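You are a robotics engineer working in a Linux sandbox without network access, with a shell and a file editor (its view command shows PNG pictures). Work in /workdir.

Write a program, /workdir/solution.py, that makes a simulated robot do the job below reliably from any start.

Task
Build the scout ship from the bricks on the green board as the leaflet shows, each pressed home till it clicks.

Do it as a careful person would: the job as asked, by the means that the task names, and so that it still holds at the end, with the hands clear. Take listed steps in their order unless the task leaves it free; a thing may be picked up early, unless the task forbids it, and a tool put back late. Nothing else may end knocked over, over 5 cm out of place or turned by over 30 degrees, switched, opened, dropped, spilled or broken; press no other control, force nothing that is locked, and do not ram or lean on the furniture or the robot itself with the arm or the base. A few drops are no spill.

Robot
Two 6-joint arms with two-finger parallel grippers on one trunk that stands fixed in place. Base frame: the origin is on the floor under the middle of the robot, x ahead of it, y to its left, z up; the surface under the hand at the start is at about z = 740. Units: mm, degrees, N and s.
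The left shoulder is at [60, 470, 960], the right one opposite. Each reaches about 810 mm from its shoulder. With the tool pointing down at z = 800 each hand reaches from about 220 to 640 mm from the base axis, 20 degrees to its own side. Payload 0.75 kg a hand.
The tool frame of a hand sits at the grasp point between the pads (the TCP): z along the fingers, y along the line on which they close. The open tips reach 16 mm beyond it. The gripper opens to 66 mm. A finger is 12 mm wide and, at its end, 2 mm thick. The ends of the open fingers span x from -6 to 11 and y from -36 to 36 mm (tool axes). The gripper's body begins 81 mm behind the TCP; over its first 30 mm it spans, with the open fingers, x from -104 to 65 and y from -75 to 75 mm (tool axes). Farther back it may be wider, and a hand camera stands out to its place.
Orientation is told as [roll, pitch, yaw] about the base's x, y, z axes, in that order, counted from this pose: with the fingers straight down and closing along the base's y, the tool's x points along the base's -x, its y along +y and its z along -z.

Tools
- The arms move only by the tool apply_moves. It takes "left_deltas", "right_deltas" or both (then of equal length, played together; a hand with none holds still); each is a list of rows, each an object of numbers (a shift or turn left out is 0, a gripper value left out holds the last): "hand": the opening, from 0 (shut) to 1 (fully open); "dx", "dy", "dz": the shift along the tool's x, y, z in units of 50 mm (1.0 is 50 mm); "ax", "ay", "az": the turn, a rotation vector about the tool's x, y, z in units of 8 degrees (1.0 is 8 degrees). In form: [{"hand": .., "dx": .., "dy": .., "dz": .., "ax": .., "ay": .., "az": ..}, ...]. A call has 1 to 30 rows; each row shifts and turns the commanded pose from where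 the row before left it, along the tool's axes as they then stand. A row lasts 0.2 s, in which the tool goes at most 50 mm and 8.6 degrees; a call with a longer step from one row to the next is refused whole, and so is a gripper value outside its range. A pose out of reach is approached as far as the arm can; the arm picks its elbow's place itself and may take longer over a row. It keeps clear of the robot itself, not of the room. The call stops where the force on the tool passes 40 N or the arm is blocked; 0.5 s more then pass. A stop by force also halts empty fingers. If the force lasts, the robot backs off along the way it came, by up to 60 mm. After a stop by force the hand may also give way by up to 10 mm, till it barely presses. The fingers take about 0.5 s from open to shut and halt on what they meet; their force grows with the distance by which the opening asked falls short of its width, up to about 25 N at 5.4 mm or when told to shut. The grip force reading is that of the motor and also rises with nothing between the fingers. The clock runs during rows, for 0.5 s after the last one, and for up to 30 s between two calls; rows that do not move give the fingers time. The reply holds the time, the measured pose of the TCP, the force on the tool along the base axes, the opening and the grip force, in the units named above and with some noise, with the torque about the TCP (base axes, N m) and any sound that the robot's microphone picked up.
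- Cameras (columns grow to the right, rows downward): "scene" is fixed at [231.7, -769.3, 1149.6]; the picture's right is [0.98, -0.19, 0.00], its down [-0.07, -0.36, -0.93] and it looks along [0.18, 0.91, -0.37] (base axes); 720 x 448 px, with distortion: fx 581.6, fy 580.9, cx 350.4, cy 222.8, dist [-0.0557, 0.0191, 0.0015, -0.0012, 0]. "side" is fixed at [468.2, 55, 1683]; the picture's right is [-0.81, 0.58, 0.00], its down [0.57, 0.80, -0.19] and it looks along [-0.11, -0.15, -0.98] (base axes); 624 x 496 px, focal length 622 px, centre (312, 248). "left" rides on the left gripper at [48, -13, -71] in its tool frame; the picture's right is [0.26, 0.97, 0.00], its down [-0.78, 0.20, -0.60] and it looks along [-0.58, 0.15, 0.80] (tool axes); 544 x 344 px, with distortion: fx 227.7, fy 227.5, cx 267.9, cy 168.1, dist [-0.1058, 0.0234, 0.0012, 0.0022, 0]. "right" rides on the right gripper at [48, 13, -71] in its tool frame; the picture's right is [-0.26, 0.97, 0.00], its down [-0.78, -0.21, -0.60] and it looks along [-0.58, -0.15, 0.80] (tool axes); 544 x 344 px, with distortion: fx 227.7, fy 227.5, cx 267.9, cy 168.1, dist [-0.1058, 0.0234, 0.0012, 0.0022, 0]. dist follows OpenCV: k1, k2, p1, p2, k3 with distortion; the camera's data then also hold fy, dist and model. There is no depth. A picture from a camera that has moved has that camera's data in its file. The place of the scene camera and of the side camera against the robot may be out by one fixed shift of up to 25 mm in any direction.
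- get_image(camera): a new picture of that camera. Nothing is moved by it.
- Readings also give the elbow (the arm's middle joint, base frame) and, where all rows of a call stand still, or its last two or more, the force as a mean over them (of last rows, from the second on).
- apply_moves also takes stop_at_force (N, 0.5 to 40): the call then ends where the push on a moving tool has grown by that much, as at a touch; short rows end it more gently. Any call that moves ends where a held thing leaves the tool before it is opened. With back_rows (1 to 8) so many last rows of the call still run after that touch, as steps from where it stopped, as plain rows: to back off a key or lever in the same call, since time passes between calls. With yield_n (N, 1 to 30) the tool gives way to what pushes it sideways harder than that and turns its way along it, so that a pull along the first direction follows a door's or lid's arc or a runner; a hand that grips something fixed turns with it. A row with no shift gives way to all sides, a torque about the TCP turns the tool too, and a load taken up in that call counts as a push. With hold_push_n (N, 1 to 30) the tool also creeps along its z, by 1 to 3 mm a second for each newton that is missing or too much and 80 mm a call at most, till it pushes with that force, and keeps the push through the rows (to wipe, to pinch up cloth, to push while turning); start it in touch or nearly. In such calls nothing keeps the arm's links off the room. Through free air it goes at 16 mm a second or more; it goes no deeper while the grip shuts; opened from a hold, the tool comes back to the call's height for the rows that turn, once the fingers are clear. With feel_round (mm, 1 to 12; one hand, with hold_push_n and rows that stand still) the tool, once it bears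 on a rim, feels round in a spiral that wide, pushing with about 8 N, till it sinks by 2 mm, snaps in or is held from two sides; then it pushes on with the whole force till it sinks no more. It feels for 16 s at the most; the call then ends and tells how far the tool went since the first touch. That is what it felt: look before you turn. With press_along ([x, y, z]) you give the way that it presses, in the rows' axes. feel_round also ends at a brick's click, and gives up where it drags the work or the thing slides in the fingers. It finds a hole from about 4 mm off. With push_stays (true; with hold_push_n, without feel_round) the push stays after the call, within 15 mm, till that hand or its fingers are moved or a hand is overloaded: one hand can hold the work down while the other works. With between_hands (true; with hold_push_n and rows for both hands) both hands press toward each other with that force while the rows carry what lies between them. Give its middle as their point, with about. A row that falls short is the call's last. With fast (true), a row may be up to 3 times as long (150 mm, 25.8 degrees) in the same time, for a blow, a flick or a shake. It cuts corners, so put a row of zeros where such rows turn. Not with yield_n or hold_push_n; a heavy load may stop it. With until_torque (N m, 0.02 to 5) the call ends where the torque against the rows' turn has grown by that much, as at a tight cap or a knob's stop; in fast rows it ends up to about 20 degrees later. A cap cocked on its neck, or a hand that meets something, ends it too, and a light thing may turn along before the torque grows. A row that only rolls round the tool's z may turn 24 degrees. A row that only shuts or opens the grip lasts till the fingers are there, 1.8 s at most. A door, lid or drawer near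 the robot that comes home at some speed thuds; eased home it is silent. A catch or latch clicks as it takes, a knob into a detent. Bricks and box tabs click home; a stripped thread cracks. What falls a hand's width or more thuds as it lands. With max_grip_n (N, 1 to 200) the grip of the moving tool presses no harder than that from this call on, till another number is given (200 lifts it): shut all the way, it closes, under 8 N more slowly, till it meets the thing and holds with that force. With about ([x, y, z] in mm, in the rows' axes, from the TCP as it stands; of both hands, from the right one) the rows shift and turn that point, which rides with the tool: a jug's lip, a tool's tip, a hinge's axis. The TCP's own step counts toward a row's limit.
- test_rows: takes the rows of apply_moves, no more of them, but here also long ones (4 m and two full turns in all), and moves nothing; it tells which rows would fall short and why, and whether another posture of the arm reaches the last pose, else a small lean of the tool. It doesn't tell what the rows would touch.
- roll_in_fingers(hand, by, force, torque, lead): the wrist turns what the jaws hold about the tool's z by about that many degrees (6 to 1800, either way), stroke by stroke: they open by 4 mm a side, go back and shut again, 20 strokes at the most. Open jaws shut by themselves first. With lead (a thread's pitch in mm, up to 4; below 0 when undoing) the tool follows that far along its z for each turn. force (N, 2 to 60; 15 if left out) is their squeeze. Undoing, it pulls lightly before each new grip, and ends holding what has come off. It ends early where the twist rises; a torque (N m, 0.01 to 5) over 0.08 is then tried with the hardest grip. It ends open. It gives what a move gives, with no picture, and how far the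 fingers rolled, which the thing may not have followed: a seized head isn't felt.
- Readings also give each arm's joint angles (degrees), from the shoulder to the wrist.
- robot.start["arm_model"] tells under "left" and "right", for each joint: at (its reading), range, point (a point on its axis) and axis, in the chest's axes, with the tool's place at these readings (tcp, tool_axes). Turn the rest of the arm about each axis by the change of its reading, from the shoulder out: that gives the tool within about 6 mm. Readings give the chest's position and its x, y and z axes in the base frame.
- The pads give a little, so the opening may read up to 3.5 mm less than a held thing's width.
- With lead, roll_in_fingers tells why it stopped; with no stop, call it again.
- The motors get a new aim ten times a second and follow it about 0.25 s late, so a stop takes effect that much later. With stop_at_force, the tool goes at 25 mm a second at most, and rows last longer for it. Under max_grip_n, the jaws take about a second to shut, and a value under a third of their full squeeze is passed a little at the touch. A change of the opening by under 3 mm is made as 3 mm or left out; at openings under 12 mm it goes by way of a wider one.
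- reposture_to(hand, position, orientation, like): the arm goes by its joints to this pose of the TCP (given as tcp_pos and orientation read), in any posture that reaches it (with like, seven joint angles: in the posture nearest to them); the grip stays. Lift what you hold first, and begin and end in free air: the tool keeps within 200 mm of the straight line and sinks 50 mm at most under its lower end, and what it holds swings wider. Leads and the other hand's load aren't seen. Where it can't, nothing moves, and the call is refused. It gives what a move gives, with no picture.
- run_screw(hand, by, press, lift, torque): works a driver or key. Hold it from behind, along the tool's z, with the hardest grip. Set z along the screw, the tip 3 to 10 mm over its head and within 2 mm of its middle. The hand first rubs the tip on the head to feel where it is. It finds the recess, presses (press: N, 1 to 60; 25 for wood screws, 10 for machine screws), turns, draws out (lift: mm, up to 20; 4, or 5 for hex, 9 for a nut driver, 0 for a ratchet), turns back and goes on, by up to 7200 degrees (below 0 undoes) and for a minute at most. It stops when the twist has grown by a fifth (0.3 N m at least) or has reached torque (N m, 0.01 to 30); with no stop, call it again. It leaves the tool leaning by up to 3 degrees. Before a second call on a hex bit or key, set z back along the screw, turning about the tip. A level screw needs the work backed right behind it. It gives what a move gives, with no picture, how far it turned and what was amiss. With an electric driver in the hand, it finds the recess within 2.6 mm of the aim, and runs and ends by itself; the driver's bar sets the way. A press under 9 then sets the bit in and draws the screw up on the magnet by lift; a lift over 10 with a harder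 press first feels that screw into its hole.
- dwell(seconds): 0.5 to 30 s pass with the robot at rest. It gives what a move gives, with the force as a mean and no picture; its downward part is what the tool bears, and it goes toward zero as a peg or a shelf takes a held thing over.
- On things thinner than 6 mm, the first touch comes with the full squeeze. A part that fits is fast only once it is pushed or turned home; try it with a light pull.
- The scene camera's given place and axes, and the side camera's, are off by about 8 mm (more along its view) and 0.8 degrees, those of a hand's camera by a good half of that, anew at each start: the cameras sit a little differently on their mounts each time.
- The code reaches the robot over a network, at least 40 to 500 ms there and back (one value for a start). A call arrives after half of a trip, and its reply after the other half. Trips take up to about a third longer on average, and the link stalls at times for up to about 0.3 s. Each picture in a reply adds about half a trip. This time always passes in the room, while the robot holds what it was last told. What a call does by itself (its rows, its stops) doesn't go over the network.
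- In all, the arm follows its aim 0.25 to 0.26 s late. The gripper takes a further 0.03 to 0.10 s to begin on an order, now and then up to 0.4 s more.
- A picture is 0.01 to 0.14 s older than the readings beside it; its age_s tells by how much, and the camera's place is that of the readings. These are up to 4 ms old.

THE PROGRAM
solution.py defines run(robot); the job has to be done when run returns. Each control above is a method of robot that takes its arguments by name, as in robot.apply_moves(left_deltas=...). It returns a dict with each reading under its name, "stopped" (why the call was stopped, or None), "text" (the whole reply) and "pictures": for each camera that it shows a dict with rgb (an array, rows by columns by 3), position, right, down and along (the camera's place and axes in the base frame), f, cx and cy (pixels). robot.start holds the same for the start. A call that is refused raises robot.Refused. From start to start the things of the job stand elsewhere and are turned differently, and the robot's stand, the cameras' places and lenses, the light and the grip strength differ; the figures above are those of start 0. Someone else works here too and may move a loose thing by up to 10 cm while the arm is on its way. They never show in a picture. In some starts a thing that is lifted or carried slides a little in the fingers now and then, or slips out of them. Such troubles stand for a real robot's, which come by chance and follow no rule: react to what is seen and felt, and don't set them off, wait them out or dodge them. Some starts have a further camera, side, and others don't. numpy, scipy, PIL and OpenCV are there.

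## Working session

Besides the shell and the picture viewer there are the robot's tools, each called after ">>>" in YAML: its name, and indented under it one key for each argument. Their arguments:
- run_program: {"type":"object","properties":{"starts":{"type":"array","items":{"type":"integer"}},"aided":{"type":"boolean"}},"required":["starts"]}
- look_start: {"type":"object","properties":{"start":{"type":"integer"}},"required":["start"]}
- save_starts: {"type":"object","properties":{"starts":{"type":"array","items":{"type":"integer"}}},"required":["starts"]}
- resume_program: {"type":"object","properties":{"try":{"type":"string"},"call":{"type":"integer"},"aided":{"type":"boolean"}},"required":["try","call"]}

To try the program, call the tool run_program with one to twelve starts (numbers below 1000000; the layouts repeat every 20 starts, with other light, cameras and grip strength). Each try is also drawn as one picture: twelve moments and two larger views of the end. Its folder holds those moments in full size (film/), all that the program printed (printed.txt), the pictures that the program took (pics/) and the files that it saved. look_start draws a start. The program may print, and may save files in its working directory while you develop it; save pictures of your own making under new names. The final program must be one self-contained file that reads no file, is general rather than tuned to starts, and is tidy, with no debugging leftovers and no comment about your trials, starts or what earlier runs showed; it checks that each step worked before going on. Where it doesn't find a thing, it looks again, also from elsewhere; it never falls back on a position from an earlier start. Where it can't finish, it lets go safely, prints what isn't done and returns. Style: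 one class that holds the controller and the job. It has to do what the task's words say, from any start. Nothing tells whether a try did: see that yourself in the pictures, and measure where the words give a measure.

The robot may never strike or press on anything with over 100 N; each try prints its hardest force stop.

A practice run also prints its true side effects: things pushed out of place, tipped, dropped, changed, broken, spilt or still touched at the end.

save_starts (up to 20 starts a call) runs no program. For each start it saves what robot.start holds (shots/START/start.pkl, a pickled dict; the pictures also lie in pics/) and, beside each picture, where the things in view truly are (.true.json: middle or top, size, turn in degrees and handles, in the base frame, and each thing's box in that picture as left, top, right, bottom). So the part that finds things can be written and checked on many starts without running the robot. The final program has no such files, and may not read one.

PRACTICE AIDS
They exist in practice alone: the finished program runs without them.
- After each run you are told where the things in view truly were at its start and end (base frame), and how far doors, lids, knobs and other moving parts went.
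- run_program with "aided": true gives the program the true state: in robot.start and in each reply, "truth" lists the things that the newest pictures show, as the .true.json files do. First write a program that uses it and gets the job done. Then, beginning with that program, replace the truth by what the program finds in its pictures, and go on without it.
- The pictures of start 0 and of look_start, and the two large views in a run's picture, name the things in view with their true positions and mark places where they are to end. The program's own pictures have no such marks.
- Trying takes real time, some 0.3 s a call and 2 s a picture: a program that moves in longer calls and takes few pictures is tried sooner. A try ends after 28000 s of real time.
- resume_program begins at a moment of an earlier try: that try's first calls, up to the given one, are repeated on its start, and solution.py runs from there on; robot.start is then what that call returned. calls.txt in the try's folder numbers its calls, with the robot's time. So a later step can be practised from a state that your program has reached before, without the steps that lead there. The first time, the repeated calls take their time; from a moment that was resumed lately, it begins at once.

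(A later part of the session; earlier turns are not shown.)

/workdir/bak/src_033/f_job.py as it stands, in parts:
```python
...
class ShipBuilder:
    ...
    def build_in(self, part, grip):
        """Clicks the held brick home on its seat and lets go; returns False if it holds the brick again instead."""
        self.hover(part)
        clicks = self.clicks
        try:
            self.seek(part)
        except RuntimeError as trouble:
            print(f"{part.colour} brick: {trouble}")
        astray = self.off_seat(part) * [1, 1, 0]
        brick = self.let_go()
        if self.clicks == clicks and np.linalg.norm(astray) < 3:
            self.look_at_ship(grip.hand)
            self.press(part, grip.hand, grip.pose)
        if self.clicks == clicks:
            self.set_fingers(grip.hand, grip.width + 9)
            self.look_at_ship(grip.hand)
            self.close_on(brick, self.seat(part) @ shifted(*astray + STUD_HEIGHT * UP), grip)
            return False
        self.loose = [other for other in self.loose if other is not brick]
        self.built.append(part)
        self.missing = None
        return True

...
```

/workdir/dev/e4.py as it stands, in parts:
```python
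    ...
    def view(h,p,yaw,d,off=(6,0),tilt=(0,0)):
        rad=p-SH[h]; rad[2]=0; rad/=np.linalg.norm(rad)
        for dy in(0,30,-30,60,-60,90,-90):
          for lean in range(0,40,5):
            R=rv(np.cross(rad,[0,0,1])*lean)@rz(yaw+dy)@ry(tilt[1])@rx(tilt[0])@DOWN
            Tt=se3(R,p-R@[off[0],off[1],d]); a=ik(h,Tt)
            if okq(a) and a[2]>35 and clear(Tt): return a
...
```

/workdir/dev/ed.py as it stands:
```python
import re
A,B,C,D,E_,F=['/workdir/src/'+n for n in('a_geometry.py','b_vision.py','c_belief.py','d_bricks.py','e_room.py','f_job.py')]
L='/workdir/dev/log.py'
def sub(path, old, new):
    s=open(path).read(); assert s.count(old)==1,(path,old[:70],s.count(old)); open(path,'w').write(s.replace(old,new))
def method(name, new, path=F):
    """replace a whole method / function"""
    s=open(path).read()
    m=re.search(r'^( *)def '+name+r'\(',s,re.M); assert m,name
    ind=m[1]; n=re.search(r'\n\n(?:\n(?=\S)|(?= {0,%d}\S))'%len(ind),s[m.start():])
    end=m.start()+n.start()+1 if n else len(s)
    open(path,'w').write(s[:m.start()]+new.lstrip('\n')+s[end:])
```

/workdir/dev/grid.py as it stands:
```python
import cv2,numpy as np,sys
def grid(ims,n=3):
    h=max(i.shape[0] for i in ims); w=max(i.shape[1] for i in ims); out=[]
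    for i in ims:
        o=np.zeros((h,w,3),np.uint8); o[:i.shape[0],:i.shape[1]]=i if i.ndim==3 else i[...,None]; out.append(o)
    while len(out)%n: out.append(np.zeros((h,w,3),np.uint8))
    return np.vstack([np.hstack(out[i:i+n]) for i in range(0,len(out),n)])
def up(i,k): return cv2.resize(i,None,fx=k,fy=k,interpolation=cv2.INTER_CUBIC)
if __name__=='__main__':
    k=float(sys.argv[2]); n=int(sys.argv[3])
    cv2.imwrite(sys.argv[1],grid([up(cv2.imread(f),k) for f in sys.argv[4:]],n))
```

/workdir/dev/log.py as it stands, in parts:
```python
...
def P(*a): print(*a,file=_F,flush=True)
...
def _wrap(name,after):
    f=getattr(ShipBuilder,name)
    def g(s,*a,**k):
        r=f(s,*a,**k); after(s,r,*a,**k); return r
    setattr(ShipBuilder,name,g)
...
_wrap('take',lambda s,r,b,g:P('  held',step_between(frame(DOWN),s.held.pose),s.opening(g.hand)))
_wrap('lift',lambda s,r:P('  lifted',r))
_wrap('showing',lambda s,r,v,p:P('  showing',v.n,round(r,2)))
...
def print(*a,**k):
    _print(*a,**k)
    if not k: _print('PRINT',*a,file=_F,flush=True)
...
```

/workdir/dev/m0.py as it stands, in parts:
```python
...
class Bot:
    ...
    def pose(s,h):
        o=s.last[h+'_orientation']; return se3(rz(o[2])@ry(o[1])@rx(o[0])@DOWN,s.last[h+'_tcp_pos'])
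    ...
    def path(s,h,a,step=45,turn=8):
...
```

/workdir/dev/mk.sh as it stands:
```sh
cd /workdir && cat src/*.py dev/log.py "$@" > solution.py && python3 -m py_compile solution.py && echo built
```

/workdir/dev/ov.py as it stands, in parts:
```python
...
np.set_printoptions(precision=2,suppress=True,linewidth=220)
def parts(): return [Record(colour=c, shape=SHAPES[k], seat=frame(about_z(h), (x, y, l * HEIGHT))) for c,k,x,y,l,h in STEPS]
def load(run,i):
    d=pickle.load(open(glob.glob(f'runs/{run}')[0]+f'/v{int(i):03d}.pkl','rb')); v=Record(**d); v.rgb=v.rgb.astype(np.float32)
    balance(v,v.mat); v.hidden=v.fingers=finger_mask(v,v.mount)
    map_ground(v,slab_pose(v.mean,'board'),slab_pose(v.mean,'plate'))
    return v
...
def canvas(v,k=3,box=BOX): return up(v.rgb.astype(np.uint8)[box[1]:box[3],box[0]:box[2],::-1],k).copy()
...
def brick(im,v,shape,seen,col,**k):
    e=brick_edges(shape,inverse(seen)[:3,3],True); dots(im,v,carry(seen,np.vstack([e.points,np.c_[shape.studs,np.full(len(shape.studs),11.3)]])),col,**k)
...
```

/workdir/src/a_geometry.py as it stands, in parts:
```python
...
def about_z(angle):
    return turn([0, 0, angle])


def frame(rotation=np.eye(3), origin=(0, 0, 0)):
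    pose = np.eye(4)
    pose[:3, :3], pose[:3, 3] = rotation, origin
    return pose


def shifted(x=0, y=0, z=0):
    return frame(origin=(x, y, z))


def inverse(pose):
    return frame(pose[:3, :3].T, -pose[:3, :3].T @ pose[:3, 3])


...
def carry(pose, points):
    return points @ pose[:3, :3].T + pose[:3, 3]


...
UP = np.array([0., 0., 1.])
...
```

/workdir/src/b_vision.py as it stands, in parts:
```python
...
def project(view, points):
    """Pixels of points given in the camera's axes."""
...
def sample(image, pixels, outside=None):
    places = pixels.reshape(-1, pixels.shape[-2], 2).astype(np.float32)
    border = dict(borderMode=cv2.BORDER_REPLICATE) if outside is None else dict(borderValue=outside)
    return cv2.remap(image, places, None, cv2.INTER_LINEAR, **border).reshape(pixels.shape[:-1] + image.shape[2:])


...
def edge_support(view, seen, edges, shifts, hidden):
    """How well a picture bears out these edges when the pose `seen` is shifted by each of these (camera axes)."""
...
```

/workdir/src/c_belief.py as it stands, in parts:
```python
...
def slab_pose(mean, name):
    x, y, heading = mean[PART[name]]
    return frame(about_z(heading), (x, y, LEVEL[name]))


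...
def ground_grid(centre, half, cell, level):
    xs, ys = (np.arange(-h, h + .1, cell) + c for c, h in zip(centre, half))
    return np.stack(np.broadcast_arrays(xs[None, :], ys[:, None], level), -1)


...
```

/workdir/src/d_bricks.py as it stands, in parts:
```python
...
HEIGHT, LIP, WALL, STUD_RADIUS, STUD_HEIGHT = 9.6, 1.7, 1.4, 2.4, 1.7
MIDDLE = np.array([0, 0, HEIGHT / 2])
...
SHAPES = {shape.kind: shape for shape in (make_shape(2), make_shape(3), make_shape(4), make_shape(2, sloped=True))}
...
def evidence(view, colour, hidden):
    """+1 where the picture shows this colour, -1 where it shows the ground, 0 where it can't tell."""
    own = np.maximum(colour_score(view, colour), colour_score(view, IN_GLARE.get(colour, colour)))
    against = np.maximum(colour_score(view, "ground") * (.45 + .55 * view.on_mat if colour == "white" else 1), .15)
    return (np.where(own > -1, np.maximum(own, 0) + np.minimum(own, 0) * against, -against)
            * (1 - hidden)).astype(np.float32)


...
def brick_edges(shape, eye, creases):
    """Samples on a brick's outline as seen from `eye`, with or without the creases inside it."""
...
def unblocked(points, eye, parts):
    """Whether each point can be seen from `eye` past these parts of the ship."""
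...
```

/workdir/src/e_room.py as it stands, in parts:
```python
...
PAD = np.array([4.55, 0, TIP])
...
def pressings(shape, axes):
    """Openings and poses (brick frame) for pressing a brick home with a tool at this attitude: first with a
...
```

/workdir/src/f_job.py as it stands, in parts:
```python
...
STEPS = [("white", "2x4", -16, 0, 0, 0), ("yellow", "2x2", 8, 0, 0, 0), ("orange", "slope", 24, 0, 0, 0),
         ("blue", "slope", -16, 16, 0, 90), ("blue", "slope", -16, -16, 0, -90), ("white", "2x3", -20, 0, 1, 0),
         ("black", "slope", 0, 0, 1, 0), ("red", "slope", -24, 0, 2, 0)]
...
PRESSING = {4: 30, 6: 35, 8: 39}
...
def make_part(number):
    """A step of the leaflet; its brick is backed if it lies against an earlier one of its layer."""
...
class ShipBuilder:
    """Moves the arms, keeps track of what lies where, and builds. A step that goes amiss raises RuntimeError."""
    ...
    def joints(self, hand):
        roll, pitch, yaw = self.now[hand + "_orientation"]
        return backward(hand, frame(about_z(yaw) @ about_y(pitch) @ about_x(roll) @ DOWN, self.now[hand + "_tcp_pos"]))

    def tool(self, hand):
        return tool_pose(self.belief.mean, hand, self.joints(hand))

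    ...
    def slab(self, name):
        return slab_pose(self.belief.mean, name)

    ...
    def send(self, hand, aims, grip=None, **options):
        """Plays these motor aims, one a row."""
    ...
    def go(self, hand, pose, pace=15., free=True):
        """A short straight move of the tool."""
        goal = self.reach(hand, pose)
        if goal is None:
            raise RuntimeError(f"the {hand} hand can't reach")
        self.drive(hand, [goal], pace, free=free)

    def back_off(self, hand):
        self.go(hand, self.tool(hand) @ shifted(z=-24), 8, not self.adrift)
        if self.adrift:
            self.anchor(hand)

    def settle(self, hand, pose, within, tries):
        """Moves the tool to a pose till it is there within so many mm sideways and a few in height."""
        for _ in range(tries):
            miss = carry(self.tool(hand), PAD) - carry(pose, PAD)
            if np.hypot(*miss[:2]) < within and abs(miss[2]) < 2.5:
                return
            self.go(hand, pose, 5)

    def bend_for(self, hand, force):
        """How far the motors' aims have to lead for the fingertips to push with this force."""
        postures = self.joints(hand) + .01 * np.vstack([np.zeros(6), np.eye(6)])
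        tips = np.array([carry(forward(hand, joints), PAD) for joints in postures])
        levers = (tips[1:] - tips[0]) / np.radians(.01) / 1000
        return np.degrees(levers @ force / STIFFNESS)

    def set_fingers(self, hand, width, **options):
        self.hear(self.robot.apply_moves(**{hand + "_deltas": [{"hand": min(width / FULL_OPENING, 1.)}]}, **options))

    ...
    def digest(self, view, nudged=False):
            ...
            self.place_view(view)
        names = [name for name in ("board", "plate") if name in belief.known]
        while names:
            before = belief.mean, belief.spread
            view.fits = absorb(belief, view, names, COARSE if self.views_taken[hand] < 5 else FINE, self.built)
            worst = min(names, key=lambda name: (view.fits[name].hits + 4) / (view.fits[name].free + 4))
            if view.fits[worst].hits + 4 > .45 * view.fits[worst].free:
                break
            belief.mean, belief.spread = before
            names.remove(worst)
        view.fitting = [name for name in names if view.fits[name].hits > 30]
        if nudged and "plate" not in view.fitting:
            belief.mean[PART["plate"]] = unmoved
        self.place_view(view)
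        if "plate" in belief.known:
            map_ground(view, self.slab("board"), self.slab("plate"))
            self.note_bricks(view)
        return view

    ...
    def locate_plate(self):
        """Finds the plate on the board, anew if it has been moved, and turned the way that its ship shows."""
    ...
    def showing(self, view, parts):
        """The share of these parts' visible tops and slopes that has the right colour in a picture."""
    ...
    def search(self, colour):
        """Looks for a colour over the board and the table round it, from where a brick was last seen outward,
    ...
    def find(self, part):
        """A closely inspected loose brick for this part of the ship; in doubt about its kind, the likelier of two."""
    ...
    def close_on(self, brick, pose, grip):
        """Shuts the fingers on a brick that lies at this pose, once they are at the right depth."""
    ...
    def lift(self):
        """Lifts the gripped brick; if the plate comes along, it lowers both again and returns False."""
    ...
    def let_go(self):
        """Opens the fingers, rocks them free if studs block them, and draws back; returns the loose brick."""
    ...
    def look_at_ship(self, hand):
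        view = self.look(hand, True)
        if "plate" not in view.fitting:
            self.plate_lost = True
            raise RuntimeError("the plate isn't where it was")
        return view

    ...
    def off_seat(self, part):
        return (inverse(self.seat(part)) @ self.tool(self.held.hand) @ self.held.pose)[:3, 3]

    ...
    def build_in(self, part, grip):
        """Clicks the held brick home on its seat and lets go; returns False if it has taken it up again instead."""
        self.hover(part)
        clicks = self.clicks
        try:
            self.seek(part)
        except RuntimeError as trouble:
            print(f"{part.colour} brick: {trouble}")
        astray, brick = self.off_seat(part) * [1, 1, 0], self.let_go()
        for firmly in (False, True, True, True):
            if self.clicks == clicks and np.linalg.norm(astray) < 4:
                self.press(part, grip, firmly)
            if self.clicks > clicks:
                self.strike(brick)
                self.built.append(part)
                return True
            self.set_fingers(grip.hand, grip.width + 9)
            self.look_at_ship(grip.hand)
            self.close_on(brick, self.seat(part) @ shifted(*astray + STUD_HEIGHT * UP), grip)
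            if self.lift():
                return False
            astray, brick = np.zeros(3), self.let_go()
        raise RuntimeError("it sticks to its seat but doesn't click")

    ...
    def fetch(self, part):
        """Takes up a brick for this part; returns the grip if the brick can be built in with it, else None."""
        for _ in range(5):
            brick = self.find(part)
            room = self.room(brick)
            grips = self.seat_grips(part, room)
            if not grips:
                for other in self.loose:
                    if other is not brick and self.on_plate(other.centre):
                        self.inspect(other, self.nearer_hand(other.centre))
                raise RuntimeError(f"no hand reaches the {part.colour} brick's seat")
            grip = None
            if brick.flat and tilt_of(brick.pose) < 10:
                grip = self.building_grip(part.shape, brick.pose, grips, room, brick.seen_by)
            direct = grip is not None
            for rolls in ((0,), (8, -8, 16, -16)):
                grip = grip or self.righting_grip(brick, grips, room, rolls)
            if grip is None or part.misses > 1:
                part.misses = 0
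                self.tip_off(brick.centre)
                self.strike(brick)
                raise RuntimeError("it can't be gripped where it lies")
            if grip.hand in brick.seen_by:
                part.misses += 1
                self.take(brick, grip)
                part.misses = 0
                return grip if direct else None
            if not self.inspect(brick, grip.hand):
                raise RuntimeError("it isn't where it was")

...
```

View /workdir/view/a.png

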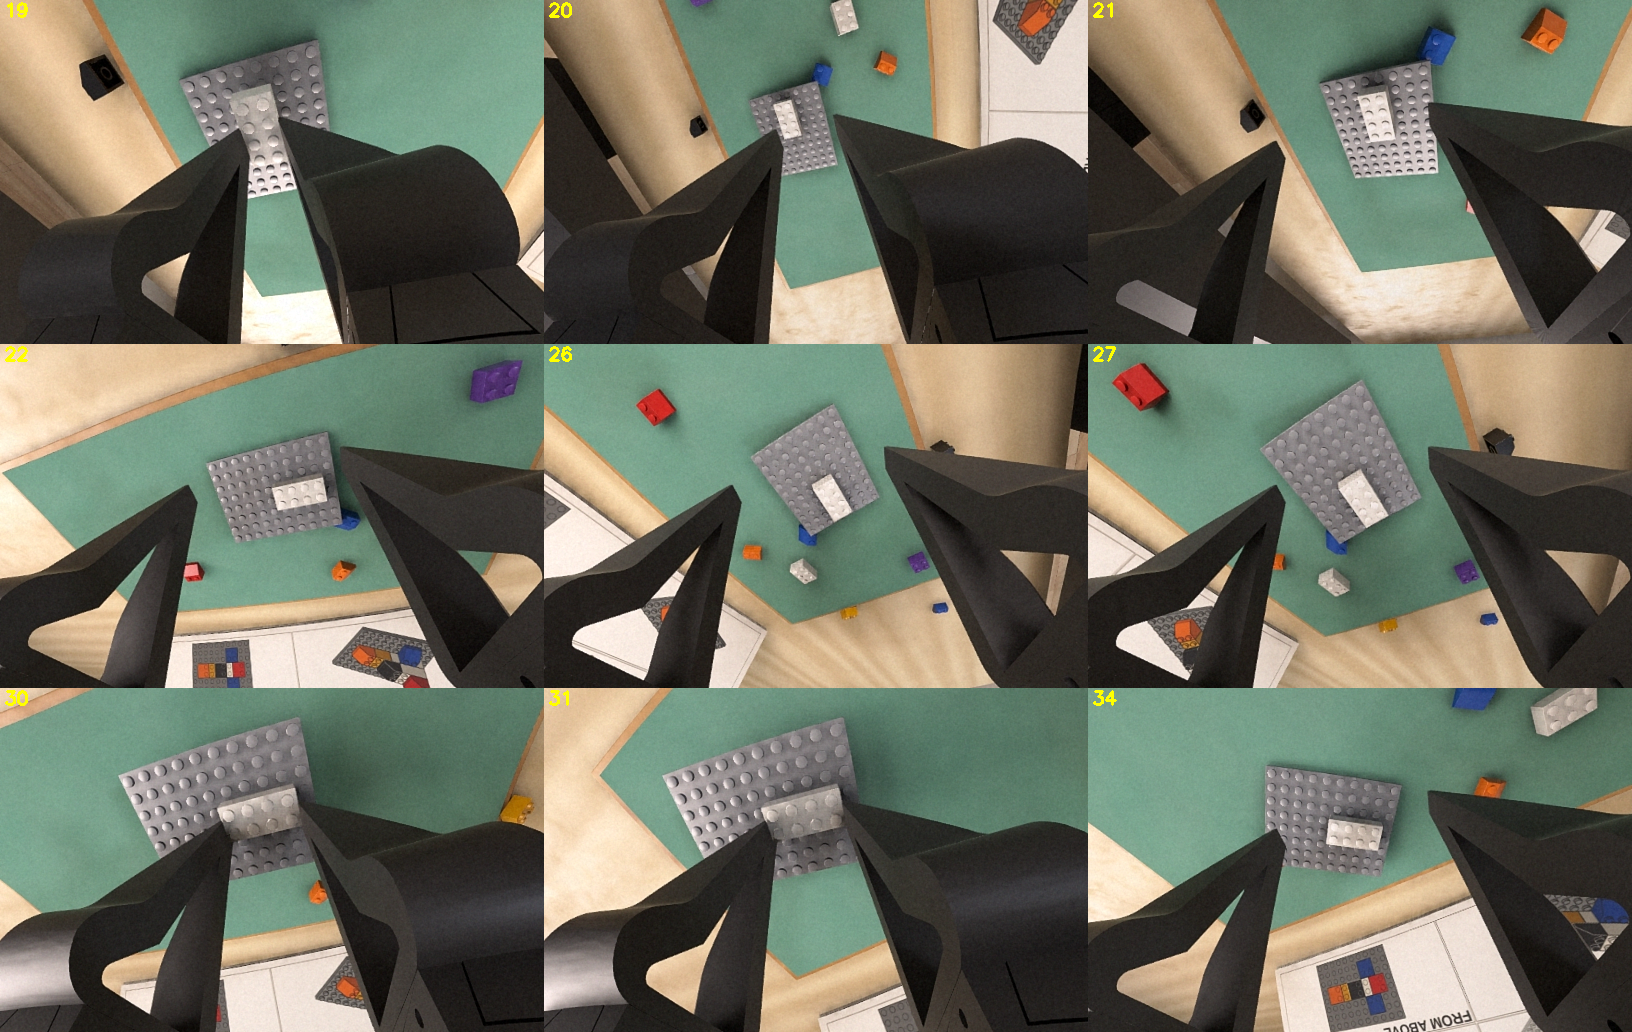

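```bash
cd /workdir; awk '/LAND t=720/{f=1} /view 88 /{f=0} f' runs/048_start122/o.txt | cut -c1-130; python3 dev/ov.py 048_start122 87 88 90 92 93 98 104 105 107; python3 - <<'E'
import glob,re,numpy as np,collections
r=[];lift=[]
for f in sorted(glob.glob('runs/04[678]_*/o.txt')):
    L=open(f).read().split('\n')
    for i,l in enumerate(L):
        m=re.search(r"'p': \((\d+), (\d+)\)",l)
        if m and int(m[2])>30:
            q=int(m[1])/int(m[2]); r.append(q)
            if q<.75 and 'start122' not in f and 'start128' not in f: print(f[5:-6],l[:60], L[i+2][:20] if 'lifted' in L[i+2] else '')
print(np.histogram(r,[0,.5,.6,.7,.75,.8,.85,.9,1.01])[0])
E
```

```text
LAND t=720
      t=721 [ 4.14 -1.48  1.14 -0.13 -0.42  0.09] [0.6, -1.0, 6.5] 14.8
  landed [ 4.27 -1.48  1.7 ] inhand [0.21 0.21] [0.6, -1.0, 6.5]
      t=722 [ 1.76 -0.27  1.65 -0.32 -0.92  0.13] [5.7, -5.8, 5.0] 14.8
      t=723 [ 1.48 -0.05  1.67 -0.42 -1.12  0.13] [4.1, -4.8, 6.8] 14.8
      t=724 [ 1.11  0.15  1.57 -0.42 -1.12  0.13] [5.3, -4.7, 6.6] 14.8
      t=725 [-0.59  0.48  1.63 -0.22 -0.64 -0.14] [2.9, -3.2, 4.8] 14.8
  slid t=725 [-0.8  0.7] [-0.59  0.48  1.63] [2.9, -3.2, 4.8]
      t=726 [-0.48  0.64  1.43 -0.22 -0.74 -0.03] [-0.4, 0.5, 12.1] 14.8
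      t=728 [-0.45  0.72  1.36 -0.32 -0.84 -0.14] [2.9, -3.1, 20.9] 14.8
      t=729 [-0.46  0.73  1.35 -0.31 -0.84 -0.05] [2.7, -3.2, 23.8] 14.8
      t=730 [-0.64  0.85  1.16 -0.32 -0.75 -0.25] [3.5, -4.1, 23.2] 14.8
      t=731 [-0.77  0.95  0.65 -0.31 -0.74 -0.05] [4.2, -5.1, 23.3] 14.8
      t=733 [-1.57  0.91 -1.06 -0.3  -0.54 -0.05] [3.0, -3.2, 26.7] 14.8
      t=734 [-1.71  1.03 -1.48 -0.2  -0.54 -0.02] [3.8, -4.3, 28.2] 14.8
      t=736 [-1.79  1.32 -1.97 -0.2  -0.54 -0.01] [3.1, -2.5, 31.9] 14.8
      t=737 [-3.32  1.56 -1.94  0.11  0.05 -0.08] [-3.2, 2.4, 0.4] 14.8
  pushed t=737 3.61 [-3.32  1.56 -1.94  0.11  0.05 -0.08] clicks 2
LET_GO t=737
    fingers 25 24.8 z 757.51
      t=739 [-4.85 -0.97 18.36] [3.6, -4.5, -1.7] 24.8
PRESS t=739
046_start63   view 5 t=23 r {'p': (63, 136)} [478.8   -9.32 -90.22 429.3 
046_start66   view 83 t=605 r {'b': (88, 92), 'p': (34, 46)} [426.6  -62 
046_start70   view 40 t=262 r {'b': (48, 57), 'p': (61, 82)} [434.27 -57 
046_start76   view 57 t=549 l {'b': (180, 183), 'p': (48, 105)} [387.17  
046_start77   view 51 t=420 l {'b': (141, 152), 'p': (68, 104)} [426.97  
046_start79   view 77 t=799 l {'b': (103, 112), 'p': (63, 85)} [436.36   
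047_start115   view 25 t=172 l {'b': (64, 64), 'p': (18, 34)} [483.53 -58 
047_start82   view 43 t=260 l {'b': (79, 87), 'p': (32, 45)} [484.3   -8 
047_start84   view 49 t=320 r {'b': (62, 71), 'p': (65, 93)} [ 380.6  -1 
048_start120   view 23 t=120 r {'b': (75, 78), 'p': (47, 69)} [ 427.29 -1 
048_start123   view 35 t=309 r {'b': (35, 39), 'p': (37, 50)} [479.62  -7 
048_start123   view 42 t=349 r {'b': (81, 108), 'p': (72, 110)} [479.25   
048_start82   view 38 t=241 l {'b': (80, 88), 'p': (31, 44)} [485.48  -9 
[   7   10    5    6    8   14   61 2871]
```

View /workdir/view/a.png

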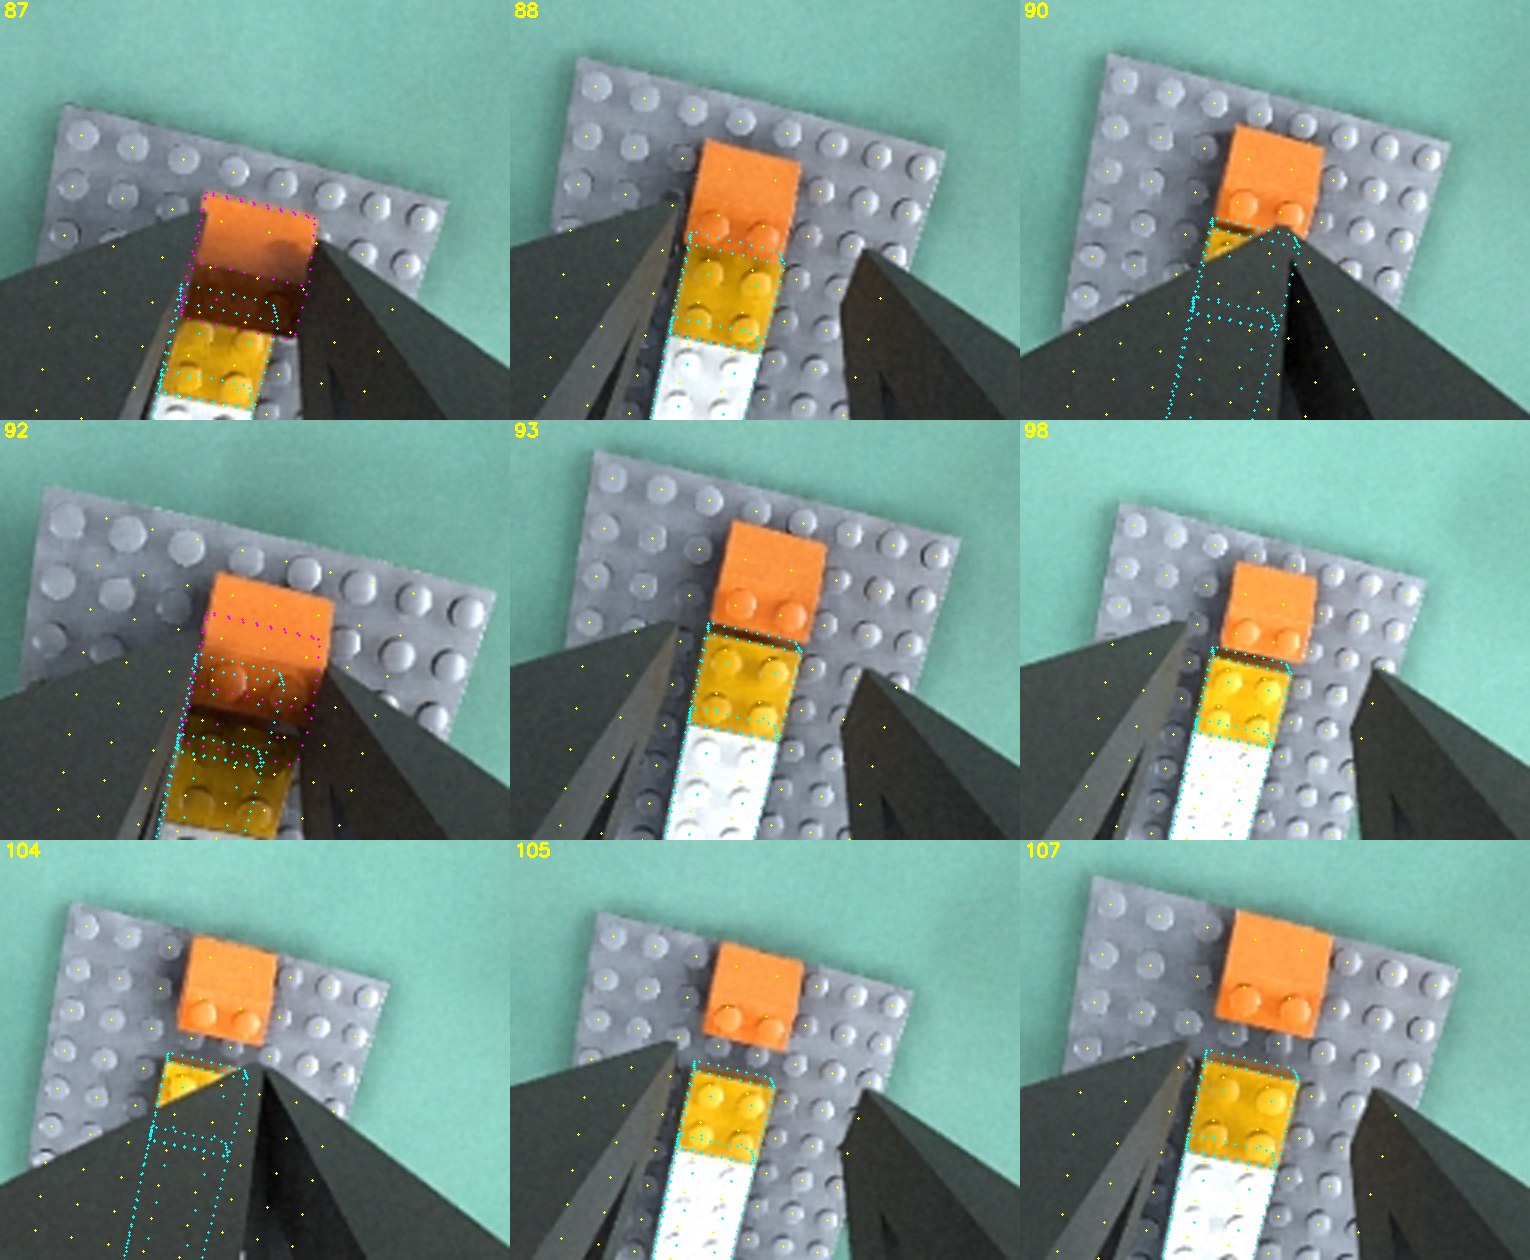

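```bash
cd /workdir; cat > /tmp/e3.py <<'E'
import sys; sys.path.insert(0,'/workdir/dev')
from ed import *
s=open(D).read()
s+='''

def seat_offset(view, plate, part, ship):
    """By how much a picture shows a brick to lie beside its seat on a ship of these parts (seat axes)."""
    seat = part.seat @ shifted(z=STUD_HEIGHT / 2)
    seen, eye = inverse(view.pose) @ plate @ seat, carry(inverse(plate), view.pose[:3, 3])
    edges = brick_edges(part.shape, inverse(seen)[:3, 3], True)
    edges.weight *= unblocked(carry(seat, edges.points), eye, ship)
    shifts = ground_grid((0, 0), (10, 10), .4, 0.).reshape(-1, 3)
    skin = project(view, carry(seen, part.shape.skin + shifts[:, None]))
    score = (edge_support(view, seen, edges, shifts @ seen[:3, :3].T, view.handful)
             + .3 * sample(evidence(view, part.colour, view.handful), skin).sum(1) - np.log1p(np.square(shifts).sum(1)))
    return shifts[score.argmax()]
'''
open(D,'w').write(s)
E
python3 /tmp/e3.py; cat > dev/so.py <<'E'
"""so.py patterns: offsets from the seat in all views that follow a release on the ship"""
import sys,re; sys.path.insert(0,'dev')
from ov import *
from multiprocessing import Pool
def cases(run):
    out=[];k=-1;L=open(f'runs/{run}/o.txt').read().split('\n'); clicks=0; on=False
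    for i,l in enumerate(L):
        if l.startswith('====='): k+=1; on=False
        if l.startswith('LAND'): on=True
        if l.startswith(('RECOVER','SET_DOWN')): on=False
        if on and l.startswith('  view') and L[i+1].startswith('      seen'): out.append((run,int(l.split()[1]),k))
    return out
def one(c):
    run,i,k=c; v=load(run,i)
    if v.held: return None
    v.handful=v.fingers; P=parts()
    return run,i,k,v.built>k,seat_offset(v,slab_pose(v.mean,'plate'),P[k],P[:k])[:2]
if __name__=='__main__':
    cs=sum((cases(r.split('/')[1]) for p in sys.argv[1:] for r in sorted(glob.glob(f'runs/{p}'))),[])
    with Pool(2) as p: R=[r for r in p.map(one,cs) if r]
    pickle.dump(R,open('/tmp/so.pkl','wb'))
    for k in range(8):
        for b in(True,False):
            d=np.array([np.linalg.norm(r[4]) for r in R if r[2]==k and r[3]==b])
            if len(d): print(k,'clicked' if b else 'loose  ',len(d),np.histogram(d,[0,.5,1,1.5,2,3,5,99])[0])
    for r in R:
        if np.linalg.norm(r[4])>(1.5 if r[3] else 1.9): print(*r)
E
time python3 dev/so.py '046_*' '047_*' '048_*'
```

```text
0 clicked 35 [32  3  0  0  0  0  0]
0 loose   52 [30  3  2  2  5  4  6]
1 clicked 35 [27  4  3  0  0  0  1]
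1 loose   10 [5 2 1 0 2 0 0]
2 clicked 33 [31  1  0  0  0  0  1]
2 loose   52 [ 2  5  8  7 13  2 15]
3 clicked 33 [33  0  0  0  0  0  0]
3 loose   37 [ 4 11  7  9  5  1  0]
4 clicked 33 [31  2  0  0  0  0  0]
4 loose   21 [5 2 3 3 3 0 5]
5 clicked 32 [19  5  3  2  3  0  0]
5 loose   13 [6 2 1 1 2 1 0]
6 clicked 33 [23  9  1  0  0  0  0]
6 loose   22 [6 5 2 1 7 0 1]
7 clicked 32 [30  2  0  0  0  0  0]
7 loose   6 [3 1 0 0 1 1 0]
046_start63 24 0 False [ 1.2 -1.6]
046_start63 28 0 False [3.2 0. ]
046_start63 29 0 False [ 3.6 -0.8]
046_start66 52 3 False [ 2.4 -1.2]
046_start66 57 3 False [4.8 1.2]
046_start66 77 4 False [ 5.6 -1.2]
046_start67 76 5 False [ 0.8 -2. ]
046_start67 78 5 False [-2.   0.4]
046_start67 80 5 True [-2.4  0.4]
046_start68 61 4 False [ 0.4 -2. ]
046_start68 63 4 False [-0.8 -2. ]
046_start68 66 4 False [ 0.8 -2. ]
046_start70 69 5 True [2.4 0. ]
046_start70 76 6 False [2.4 1.2]
046_start70 80 6 False [ 2.  -0.4]
046_start70 81 6 False [2.4 0. ]
046_start70 88 6 False [10.  -0.8]
046_start76 47 3 False [0. 2.]
046_start79 23 0 False [2.  0.4]
046_start79 24 0 False [ 3.2 -4.4]
046_start79 25 0 False [ 4.4 -5.2]
046_start79 26 0 False [ 4.4 -5.6]
046_start79 27 0 False [ 4.4 -5.2]
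046_start79 31 0 False [ 10. -10.]
047_start103 31 1 True [-5.2  0. ]
047_start110 94 6 False [2.  0.4]
047_start110 99 6 False [2.  0.4]
047_start115 48 2 False [-2.   1.2]
047_start115 59 2 False [ 2.  -1.2]
047_start115 62 2 False [-2.   0.8]
047_start115 63 2 False [-2.   0.8]
047_start115 64 2 False [ 2.  -0.4]
047_start84 42 1 False [2.  0.8]
047_start84 43 1 False [2.  1.2]
047_start85 47 2 False [-8.8 -0.4]
047_start85 48 2 False [-9.2 -0.4]
047_start85 49 2 False [-10.   -0.4]
047_start85 50 2 True [-10.   0.]
047_start85 74 5 True [2.4 0. ]
047_start91 47 2 False [-6.8  4.4]
047_start91 48 2 False [2.  1.2]
047_start91 49 2 False [ 1.6 -2.4]
047_start91 50 2 False [1.6 1.6]
047_start98 54 2 False [5.6 1.2]
047_start98 74 4 False [-6.8 -5.6]
047_start98 75 4 False [ 1.2 -5.6]
047_start98 76 4 False [ 1.6 -9.6]
047_start98 77 4 False [8.8 0.4]
048_start122 61 2 False [ 1.6 -1.6]
048_start122 62 2 False [ 1.6 -1.6]
048_start122 63 2 False [ 1.6 -1.6]
048_start122 95 2 False [2. 0.]
048_start122 98 2 False [ 2.  -0.8]
048_start122 100 2 False [3.2 0. ]
048_start122 101 2 False [ 4.  -0.8]
048_start122 102 2 False [ 5.6 -0.8]
048_start122 103 2 False [5.6 0. ]
048_start122 104 2 False [7.2 0. ]
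048_start122 105 2 False [7.6 0. ]
048_start122 107 2 False [7.6 0. ]
048_start122 108 2 False [7.6 0.4]
048_start122 109 2 False [8. 0.]
048_start122 110 2 False [8. 0.]
048_start122 111 2 False [8. 0.]
048_start122 112 2 False [7.6 0. ]
048_start123 21 0 False [-2.   0.8]
048_start123 22 0 False [-2.   0.8]
048_start123 28 0 False [ 2.8 -5.2]
048_start123 30 0 False [ 2.8 -0.4]
048_start123 31 0 False [ 1.2 -2.8]
048_start124 54 3 False [ 1.2 -2.4]
048_start124 55 3 False [ 0.  -2.4]
048_start124 56 3 False [ 0.  -2.8]
048_start124 57 3 False [ 0. -2.]
048_start125 86 5 True [-1.6 -0.4]
048_start125 93 6 False [ 2.  -0.4]
048_start125 95 6 False [2. 0.]
048_start126 95 7 False [ 1.6 -1.2]
048_start126 96 7 False [-4.   0.8]
048_start128 20 0 False [-1.6 -2.8]
048_start129 54 3 False [ 0. -2.]
048_start129 79 5 False [3.6 1.6]
048_start81 92 5 True [-1.6  0.8]
real	0m49.527s
user	1m32.815s
sys	0m4.341s
```

```bash
cd /workdir; cat > dev/sov.py <<'E'
import sys; sys.path.insert(0,'dev')
from ov import *
R=pickle.load(open('/tmp/so.pkl','rb')); ims=[]
for a in sys.argv[1:]:
    n,i=a.split(':'); r=next(r for r in R if r[0].endswith('start'+n) and r[1]==int(i)); v=load(r[0],i); p=parts()[r[2]]
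    C=inverse(v.pose)@slab_pose(v.mean,'plate')@p.seat
    c=project(v,carry(C,MIDDLE)[None])[0].astype(int); box=np.array([c[0]-50,c[1]-45,c[0]+50,c[1]+45]); box+=np.tile(np.maximum(-box[:2],0),2)
    im=canvas(v,3,box); brick(im,v,p.shape,C@shifted(*r[4],.85),(255,0,255),box=box); 
    cv2.putText(im,f'{a} {r[4]}',(4,16),0,.5,(0,255,255),1); ims.append(im)
cv2.imwrite('view/a.png',grid(ims,5))
E
python3 dev/sov.py 103:31 85:47 85:50 91:47 98:54 98:74 98:75 98:77 66:77 66:57 70:88 70:69 67:80 85:74 126:96 129:79 123:28 79:24 63:28 124:56
```

```text
(no output)
```

View /workdir/view/a.png

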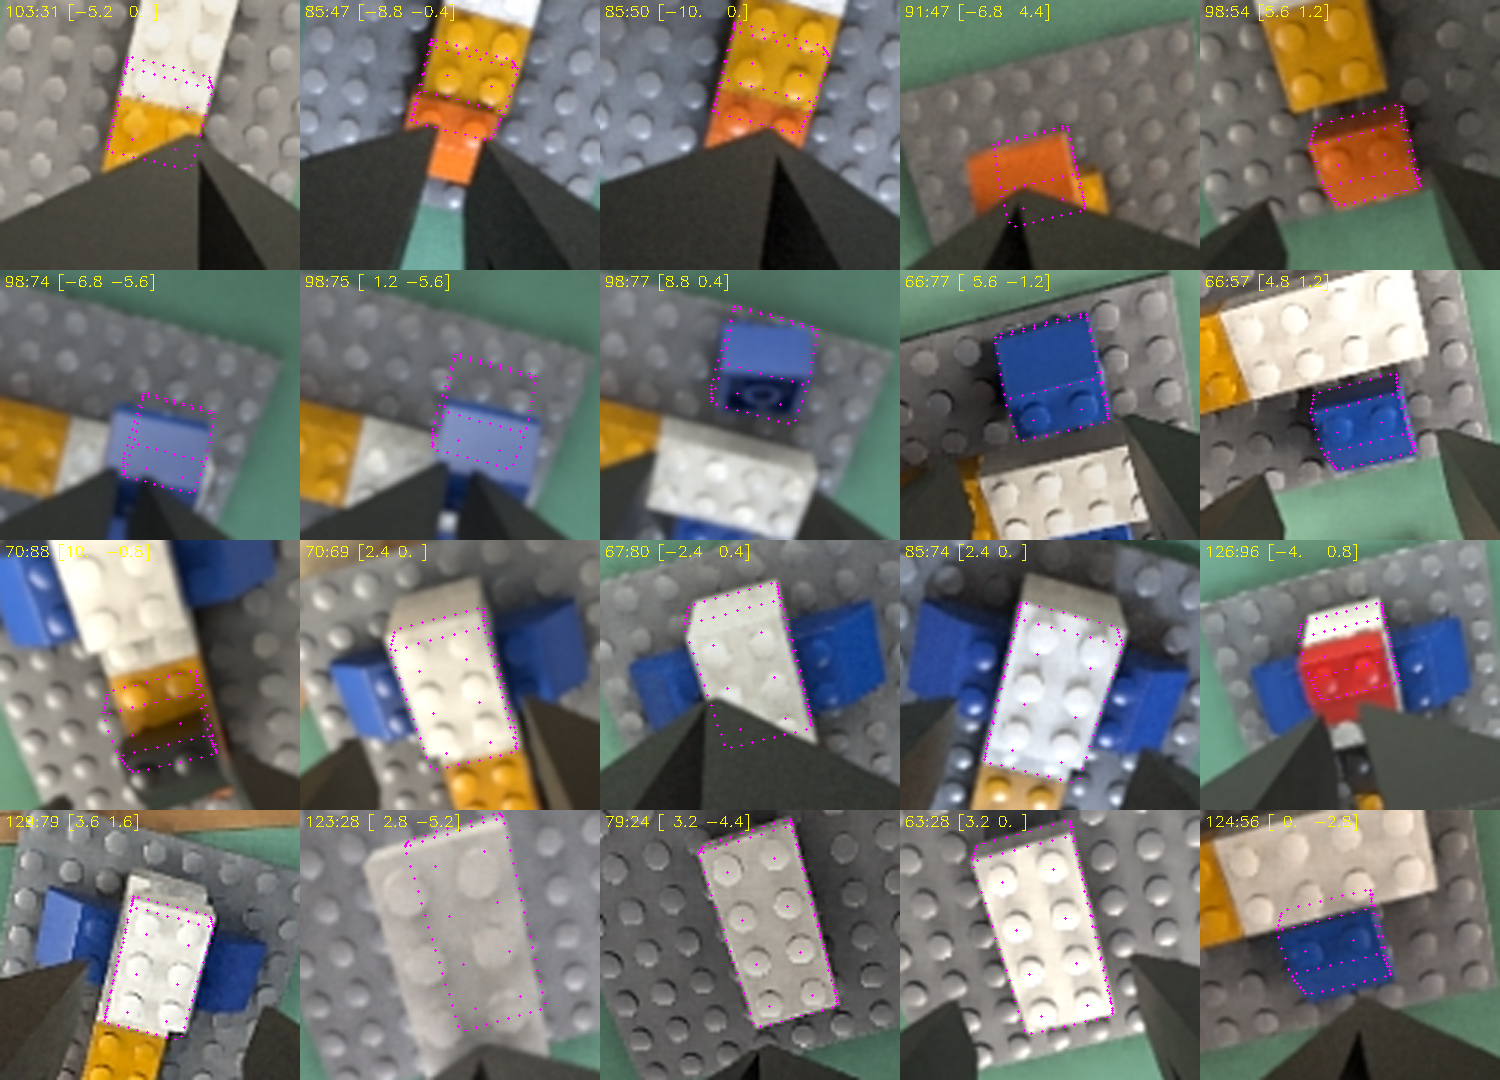

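```bash
cd /workdir; cat > /tmp/e4.py <<'E'
import sys; sys.path.insert(0,'/workdir/dev')
from ed import *
sub(D,'''    shifts = ground_grid((0, 0), (10, 10), .4, 0.).reshape(-1, 3)
''','''    shifts = ground_grid((8.4 * part.backed, 0), (10, 10), .4, 0.).reshape(-1, 3)
''')
method('push','''
    def bear(self, hand, aim, forces):
        """Bears straight down from this aim with these forces in turn; False if the arm gave up under the load."""
        loaded = self.now[hand + "_contact_force"][2] > 30
        if not self.send(hand, [aim + self.bend_for(hand, -force * UP) for force in forces]):
            return False
        if loaded and self.now[hand + "_contact_force"][2] < 15:
            self.aim[hand], self.adrift = self.joints(hand), True
            return False
        return True

    def push(self, hand, aim, most, room):
        """Bears down harder and harder, and eases off.

        It ends at a click, at so many N, or when the fingertips have used up their room; returns how far they sank.
        """
        clicks, level, force = self.clicks, carry(self.tool(hand), PAD)[2], 10
        for _ in range(11):
            if not self.bear(hand, aim, (.9 * force, force, force)):
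                return np.inf
            sunk, load = level - carry(self.tool(hand), PAD)[2], self.now[hand + "_contact_force"][2]
            if self.clicks > clicks or load > most - 1.5 or sunk > room:
                break
            force += min(most - load, 7 if load < 17 else 4 if load < 35 else 20)
        if load > 33 and not self.bear(hand, aim, (force - 6,)):
            return np.inf
        self.send(hand, [aim + self.bend_for(hand, -.4 * force * UP), aim])
        return sunk
''')
method('press','''
    def spot(self, part, grip):
        """Looks between the opened fingers at a brick that was let go on its seat; returns how far off it lies."""
        if self.opening(grip.hand) < grip.width + 6:
            self.set_fingers(grip.hand, grip.width + 9)
        view = self.look_at_ship(grip.hand)
        offset = seat_offset(view, self.slab("plate"), part, self.built)
        if self.showing(view, [Record(**{**vars(part), "seat": part.seat @ shifted(*offset)})]) < .4:
            raise RuntimeError("it has come off its seat")
        return offset

    def press(self, part, grip, firmly):
        """Presses on the studs of a brick that was let go on its seat, here and there, till it clicks.

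        One that lies aside or stands high isn't in line with the studs below, and is spared unless pressed firmly.
        """
        hand, clicks = grip.hand, self.clicks
        for opening, pose in pressings(part.shape, grip.pose[:3, :3]):
            if np.linalg.norm(self.spot(part, grip)) > (3.5 if firmly else 1.8):
                return
            self.set_fingers(hand, opening)
            self.go(hand, self.seat(part) @ shifted(z=7) @ pose, 5)
            self.settle(hand, self.seat(part) @ shifted(z=5) @ pose, 1., 3)
            self.go(hand, self.seat(part) @ pose, 2, False)
            self.push(hand, self.aim[hand], PRESSING[part.studs] + (14 if firmly else 6), 3.5)
            height = (carry(self.tool(hand), PAD) - carry(self.seat(part) @ pose, PAD))[2]
            self.back_off(hand)
            if self.clicks > clicks or (height > 2.2 and not firmly):
                return
            if height < -4:
                raise RuntimeError("it has come off its seat")
''')
sub(F,'''        astray, brick = self.off_seat(part) * [1, 1, 0], self.let_go()
        for firmly in (False, True, True, True):
            if self.clicks == clicks and np.linalg.norm(astray) < 4:
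''','''        brick = self.let_go()
        for firmly in (False, True, True, True):
            if self.clicks == clicks:
''')
sub(F,'''            self.set_fingers(grip.hand, grip.width + 9)
            self.look_at_ship(grip.hand)
            self.close_on(brick, self.seat(part) @ shifted(*astray + STUD_HEIGHT * UP), grip)
            if self.lift():
                return False
            astray, brick = np.zeros(3), self.let_go()
''','''            offset = self.spot(part, grip)
            self.close_on(brick, self.seat(part) @ shifted(*offset + STUD_HEIGHT * UP), grip)
            if self.lift():
                return False
            brick = self.let_go()
''')
sub(F,'''            belief.mean, belief.spread = before
            names.remove(worst)
        view.fitting = [name for name in names if view.fits[name].hits > 30]
''','''            belief.mean, belief.spread = before
            self.plate_lost |= worst == "plate" and view.fits[worst].free > 60
            names.remove(worst)
        view.fitting = [name for name in names if view.fits[name].hits > max(30, .6 * view.fits[name].free)]
''')
sub(F,'''            brick = self.find(part)
            room = self.room(brick)
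''','''            brick = self.find(part)
            if self.plate_lost:
                self.locate_plate()
                continue
            room = self.room(brick)
''')
sub(L,"_wrap('lift',","_wrap('spot',lambda s,r,p,g:P('  spot',r[:2]))\n_wrap('lift',")
sub('/workdir/dev/ov.py',"def parts(): return [Record(colour=c, shape=SHAPES[k], seat=frame(about_z(h), (x, y, l * HEIGHT))) for c,k,x,y,l,h in STEPS]","def parts(): return [make_part(k) for k in range(8)]")
sub('/workdir/dev/so.py',"    if v.held: return None\n","    if v.held or v.opening<20: return None\n")
sub('/workdir/dev/so.py',"    return run,i,k,v.built>k,seat_offset(v,slab_pose(v.mean,'plate'),P[k],P[:k])[:2]","""    o=seat_offset(v,slab_pose(v.mean,'plate'),P[k],P[:k]); s=ShipBuilder.__new__(ShipBuilder); s.belief=Record(mean=v.mean); s.built=P[:k]
    return run,i,k,v.built>k,o[:2],round(float(s.showing(v,[Record(**{**vars(P[k]),'seat':P[k].seat@shifted(*o)})])),2)""")
sub('/workdir/dev/so.py',"if np.linalg.norm(r[4])>(1.5 if r[3] else 1.9): print(*r)","if np.linalg.norm(r[4])>(1.5 if r[3] else 3) and '122' not in r[0] or r[5]<.7: print(*r)")
E
python3 /tmp/e4.py && sh dev/mk.sh && python3 dev/so.py '046_*' '047_*' '048_*'
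```

```text
built
0 clicked 9 [8 1 0 0 0 0 0]
0 loose   37 [24  3  2  0  3  3  2]
1 clicked 32 [27  4  1  0  0  0  0]
1 loose   6 [5 0 0 0 1 0 0]
2 clicked 31 [31  0  0  0  0  0  0]
2 loose   18 [1 4 3 2 3 1 4]
3 clicked 25 [25  0  0  0  0  0  0]
3 loose   18 [0 8 5 2 2 1 0]
4 clicked 28 [28  0  0  0  0  0  0]
4 loose   10 [2 2 1 1 2 0 2]
5 clicked 25 [18  5  0  0  2  0  0]
5 loose   9 [4 2 1 0 1 1 0]
6 clicked 28 [21  7  0  0  0  0  0]
6 loose   12 [3 2 0 0 6 0 1]
7 clicked 27 [27  0  0  0  0  0  0]
7 loose   5 [3 1 0 0 1 0 0]
046_start63 28 0 False [3.2 0. ] 1.0
046_start63 29 0 False [ 3.6 -0.8] 1.0
046_start66 57 3 False [4.8 1.2] 1.0
046_start66 77 4 False [ 5.6 -1.2] 1.0
046_start70 69 5 True [2.4 0. ] 0.99
046_start70 88 6 False [17.2 -0.8] 0.92
046_start79 27 0 False [ 4.4 -5.2] 1.0
046_start79 31 0 False [ 10. -10.] 0.68
047_start85 74 5 True [2.4 0. ] 0.99
047_start91 92 4 True [0. 0.] 0.57
047_start98 54 2 False [5.6 1.2] 1.0
047_start98 77 4 False [8.8 0.4] 1.0
048_start122 64 2 False [0.8 0. ] 0.0
048_start124 39 1 True [0.4 0. ] 0.43
048_start127 86 6 True [ 0.4 -0.4] 0.22
048_start128 20 0 False [-1.6 -2.8] 1.0
048_start129 79 5 False [3.6 1.6] 1.0
```

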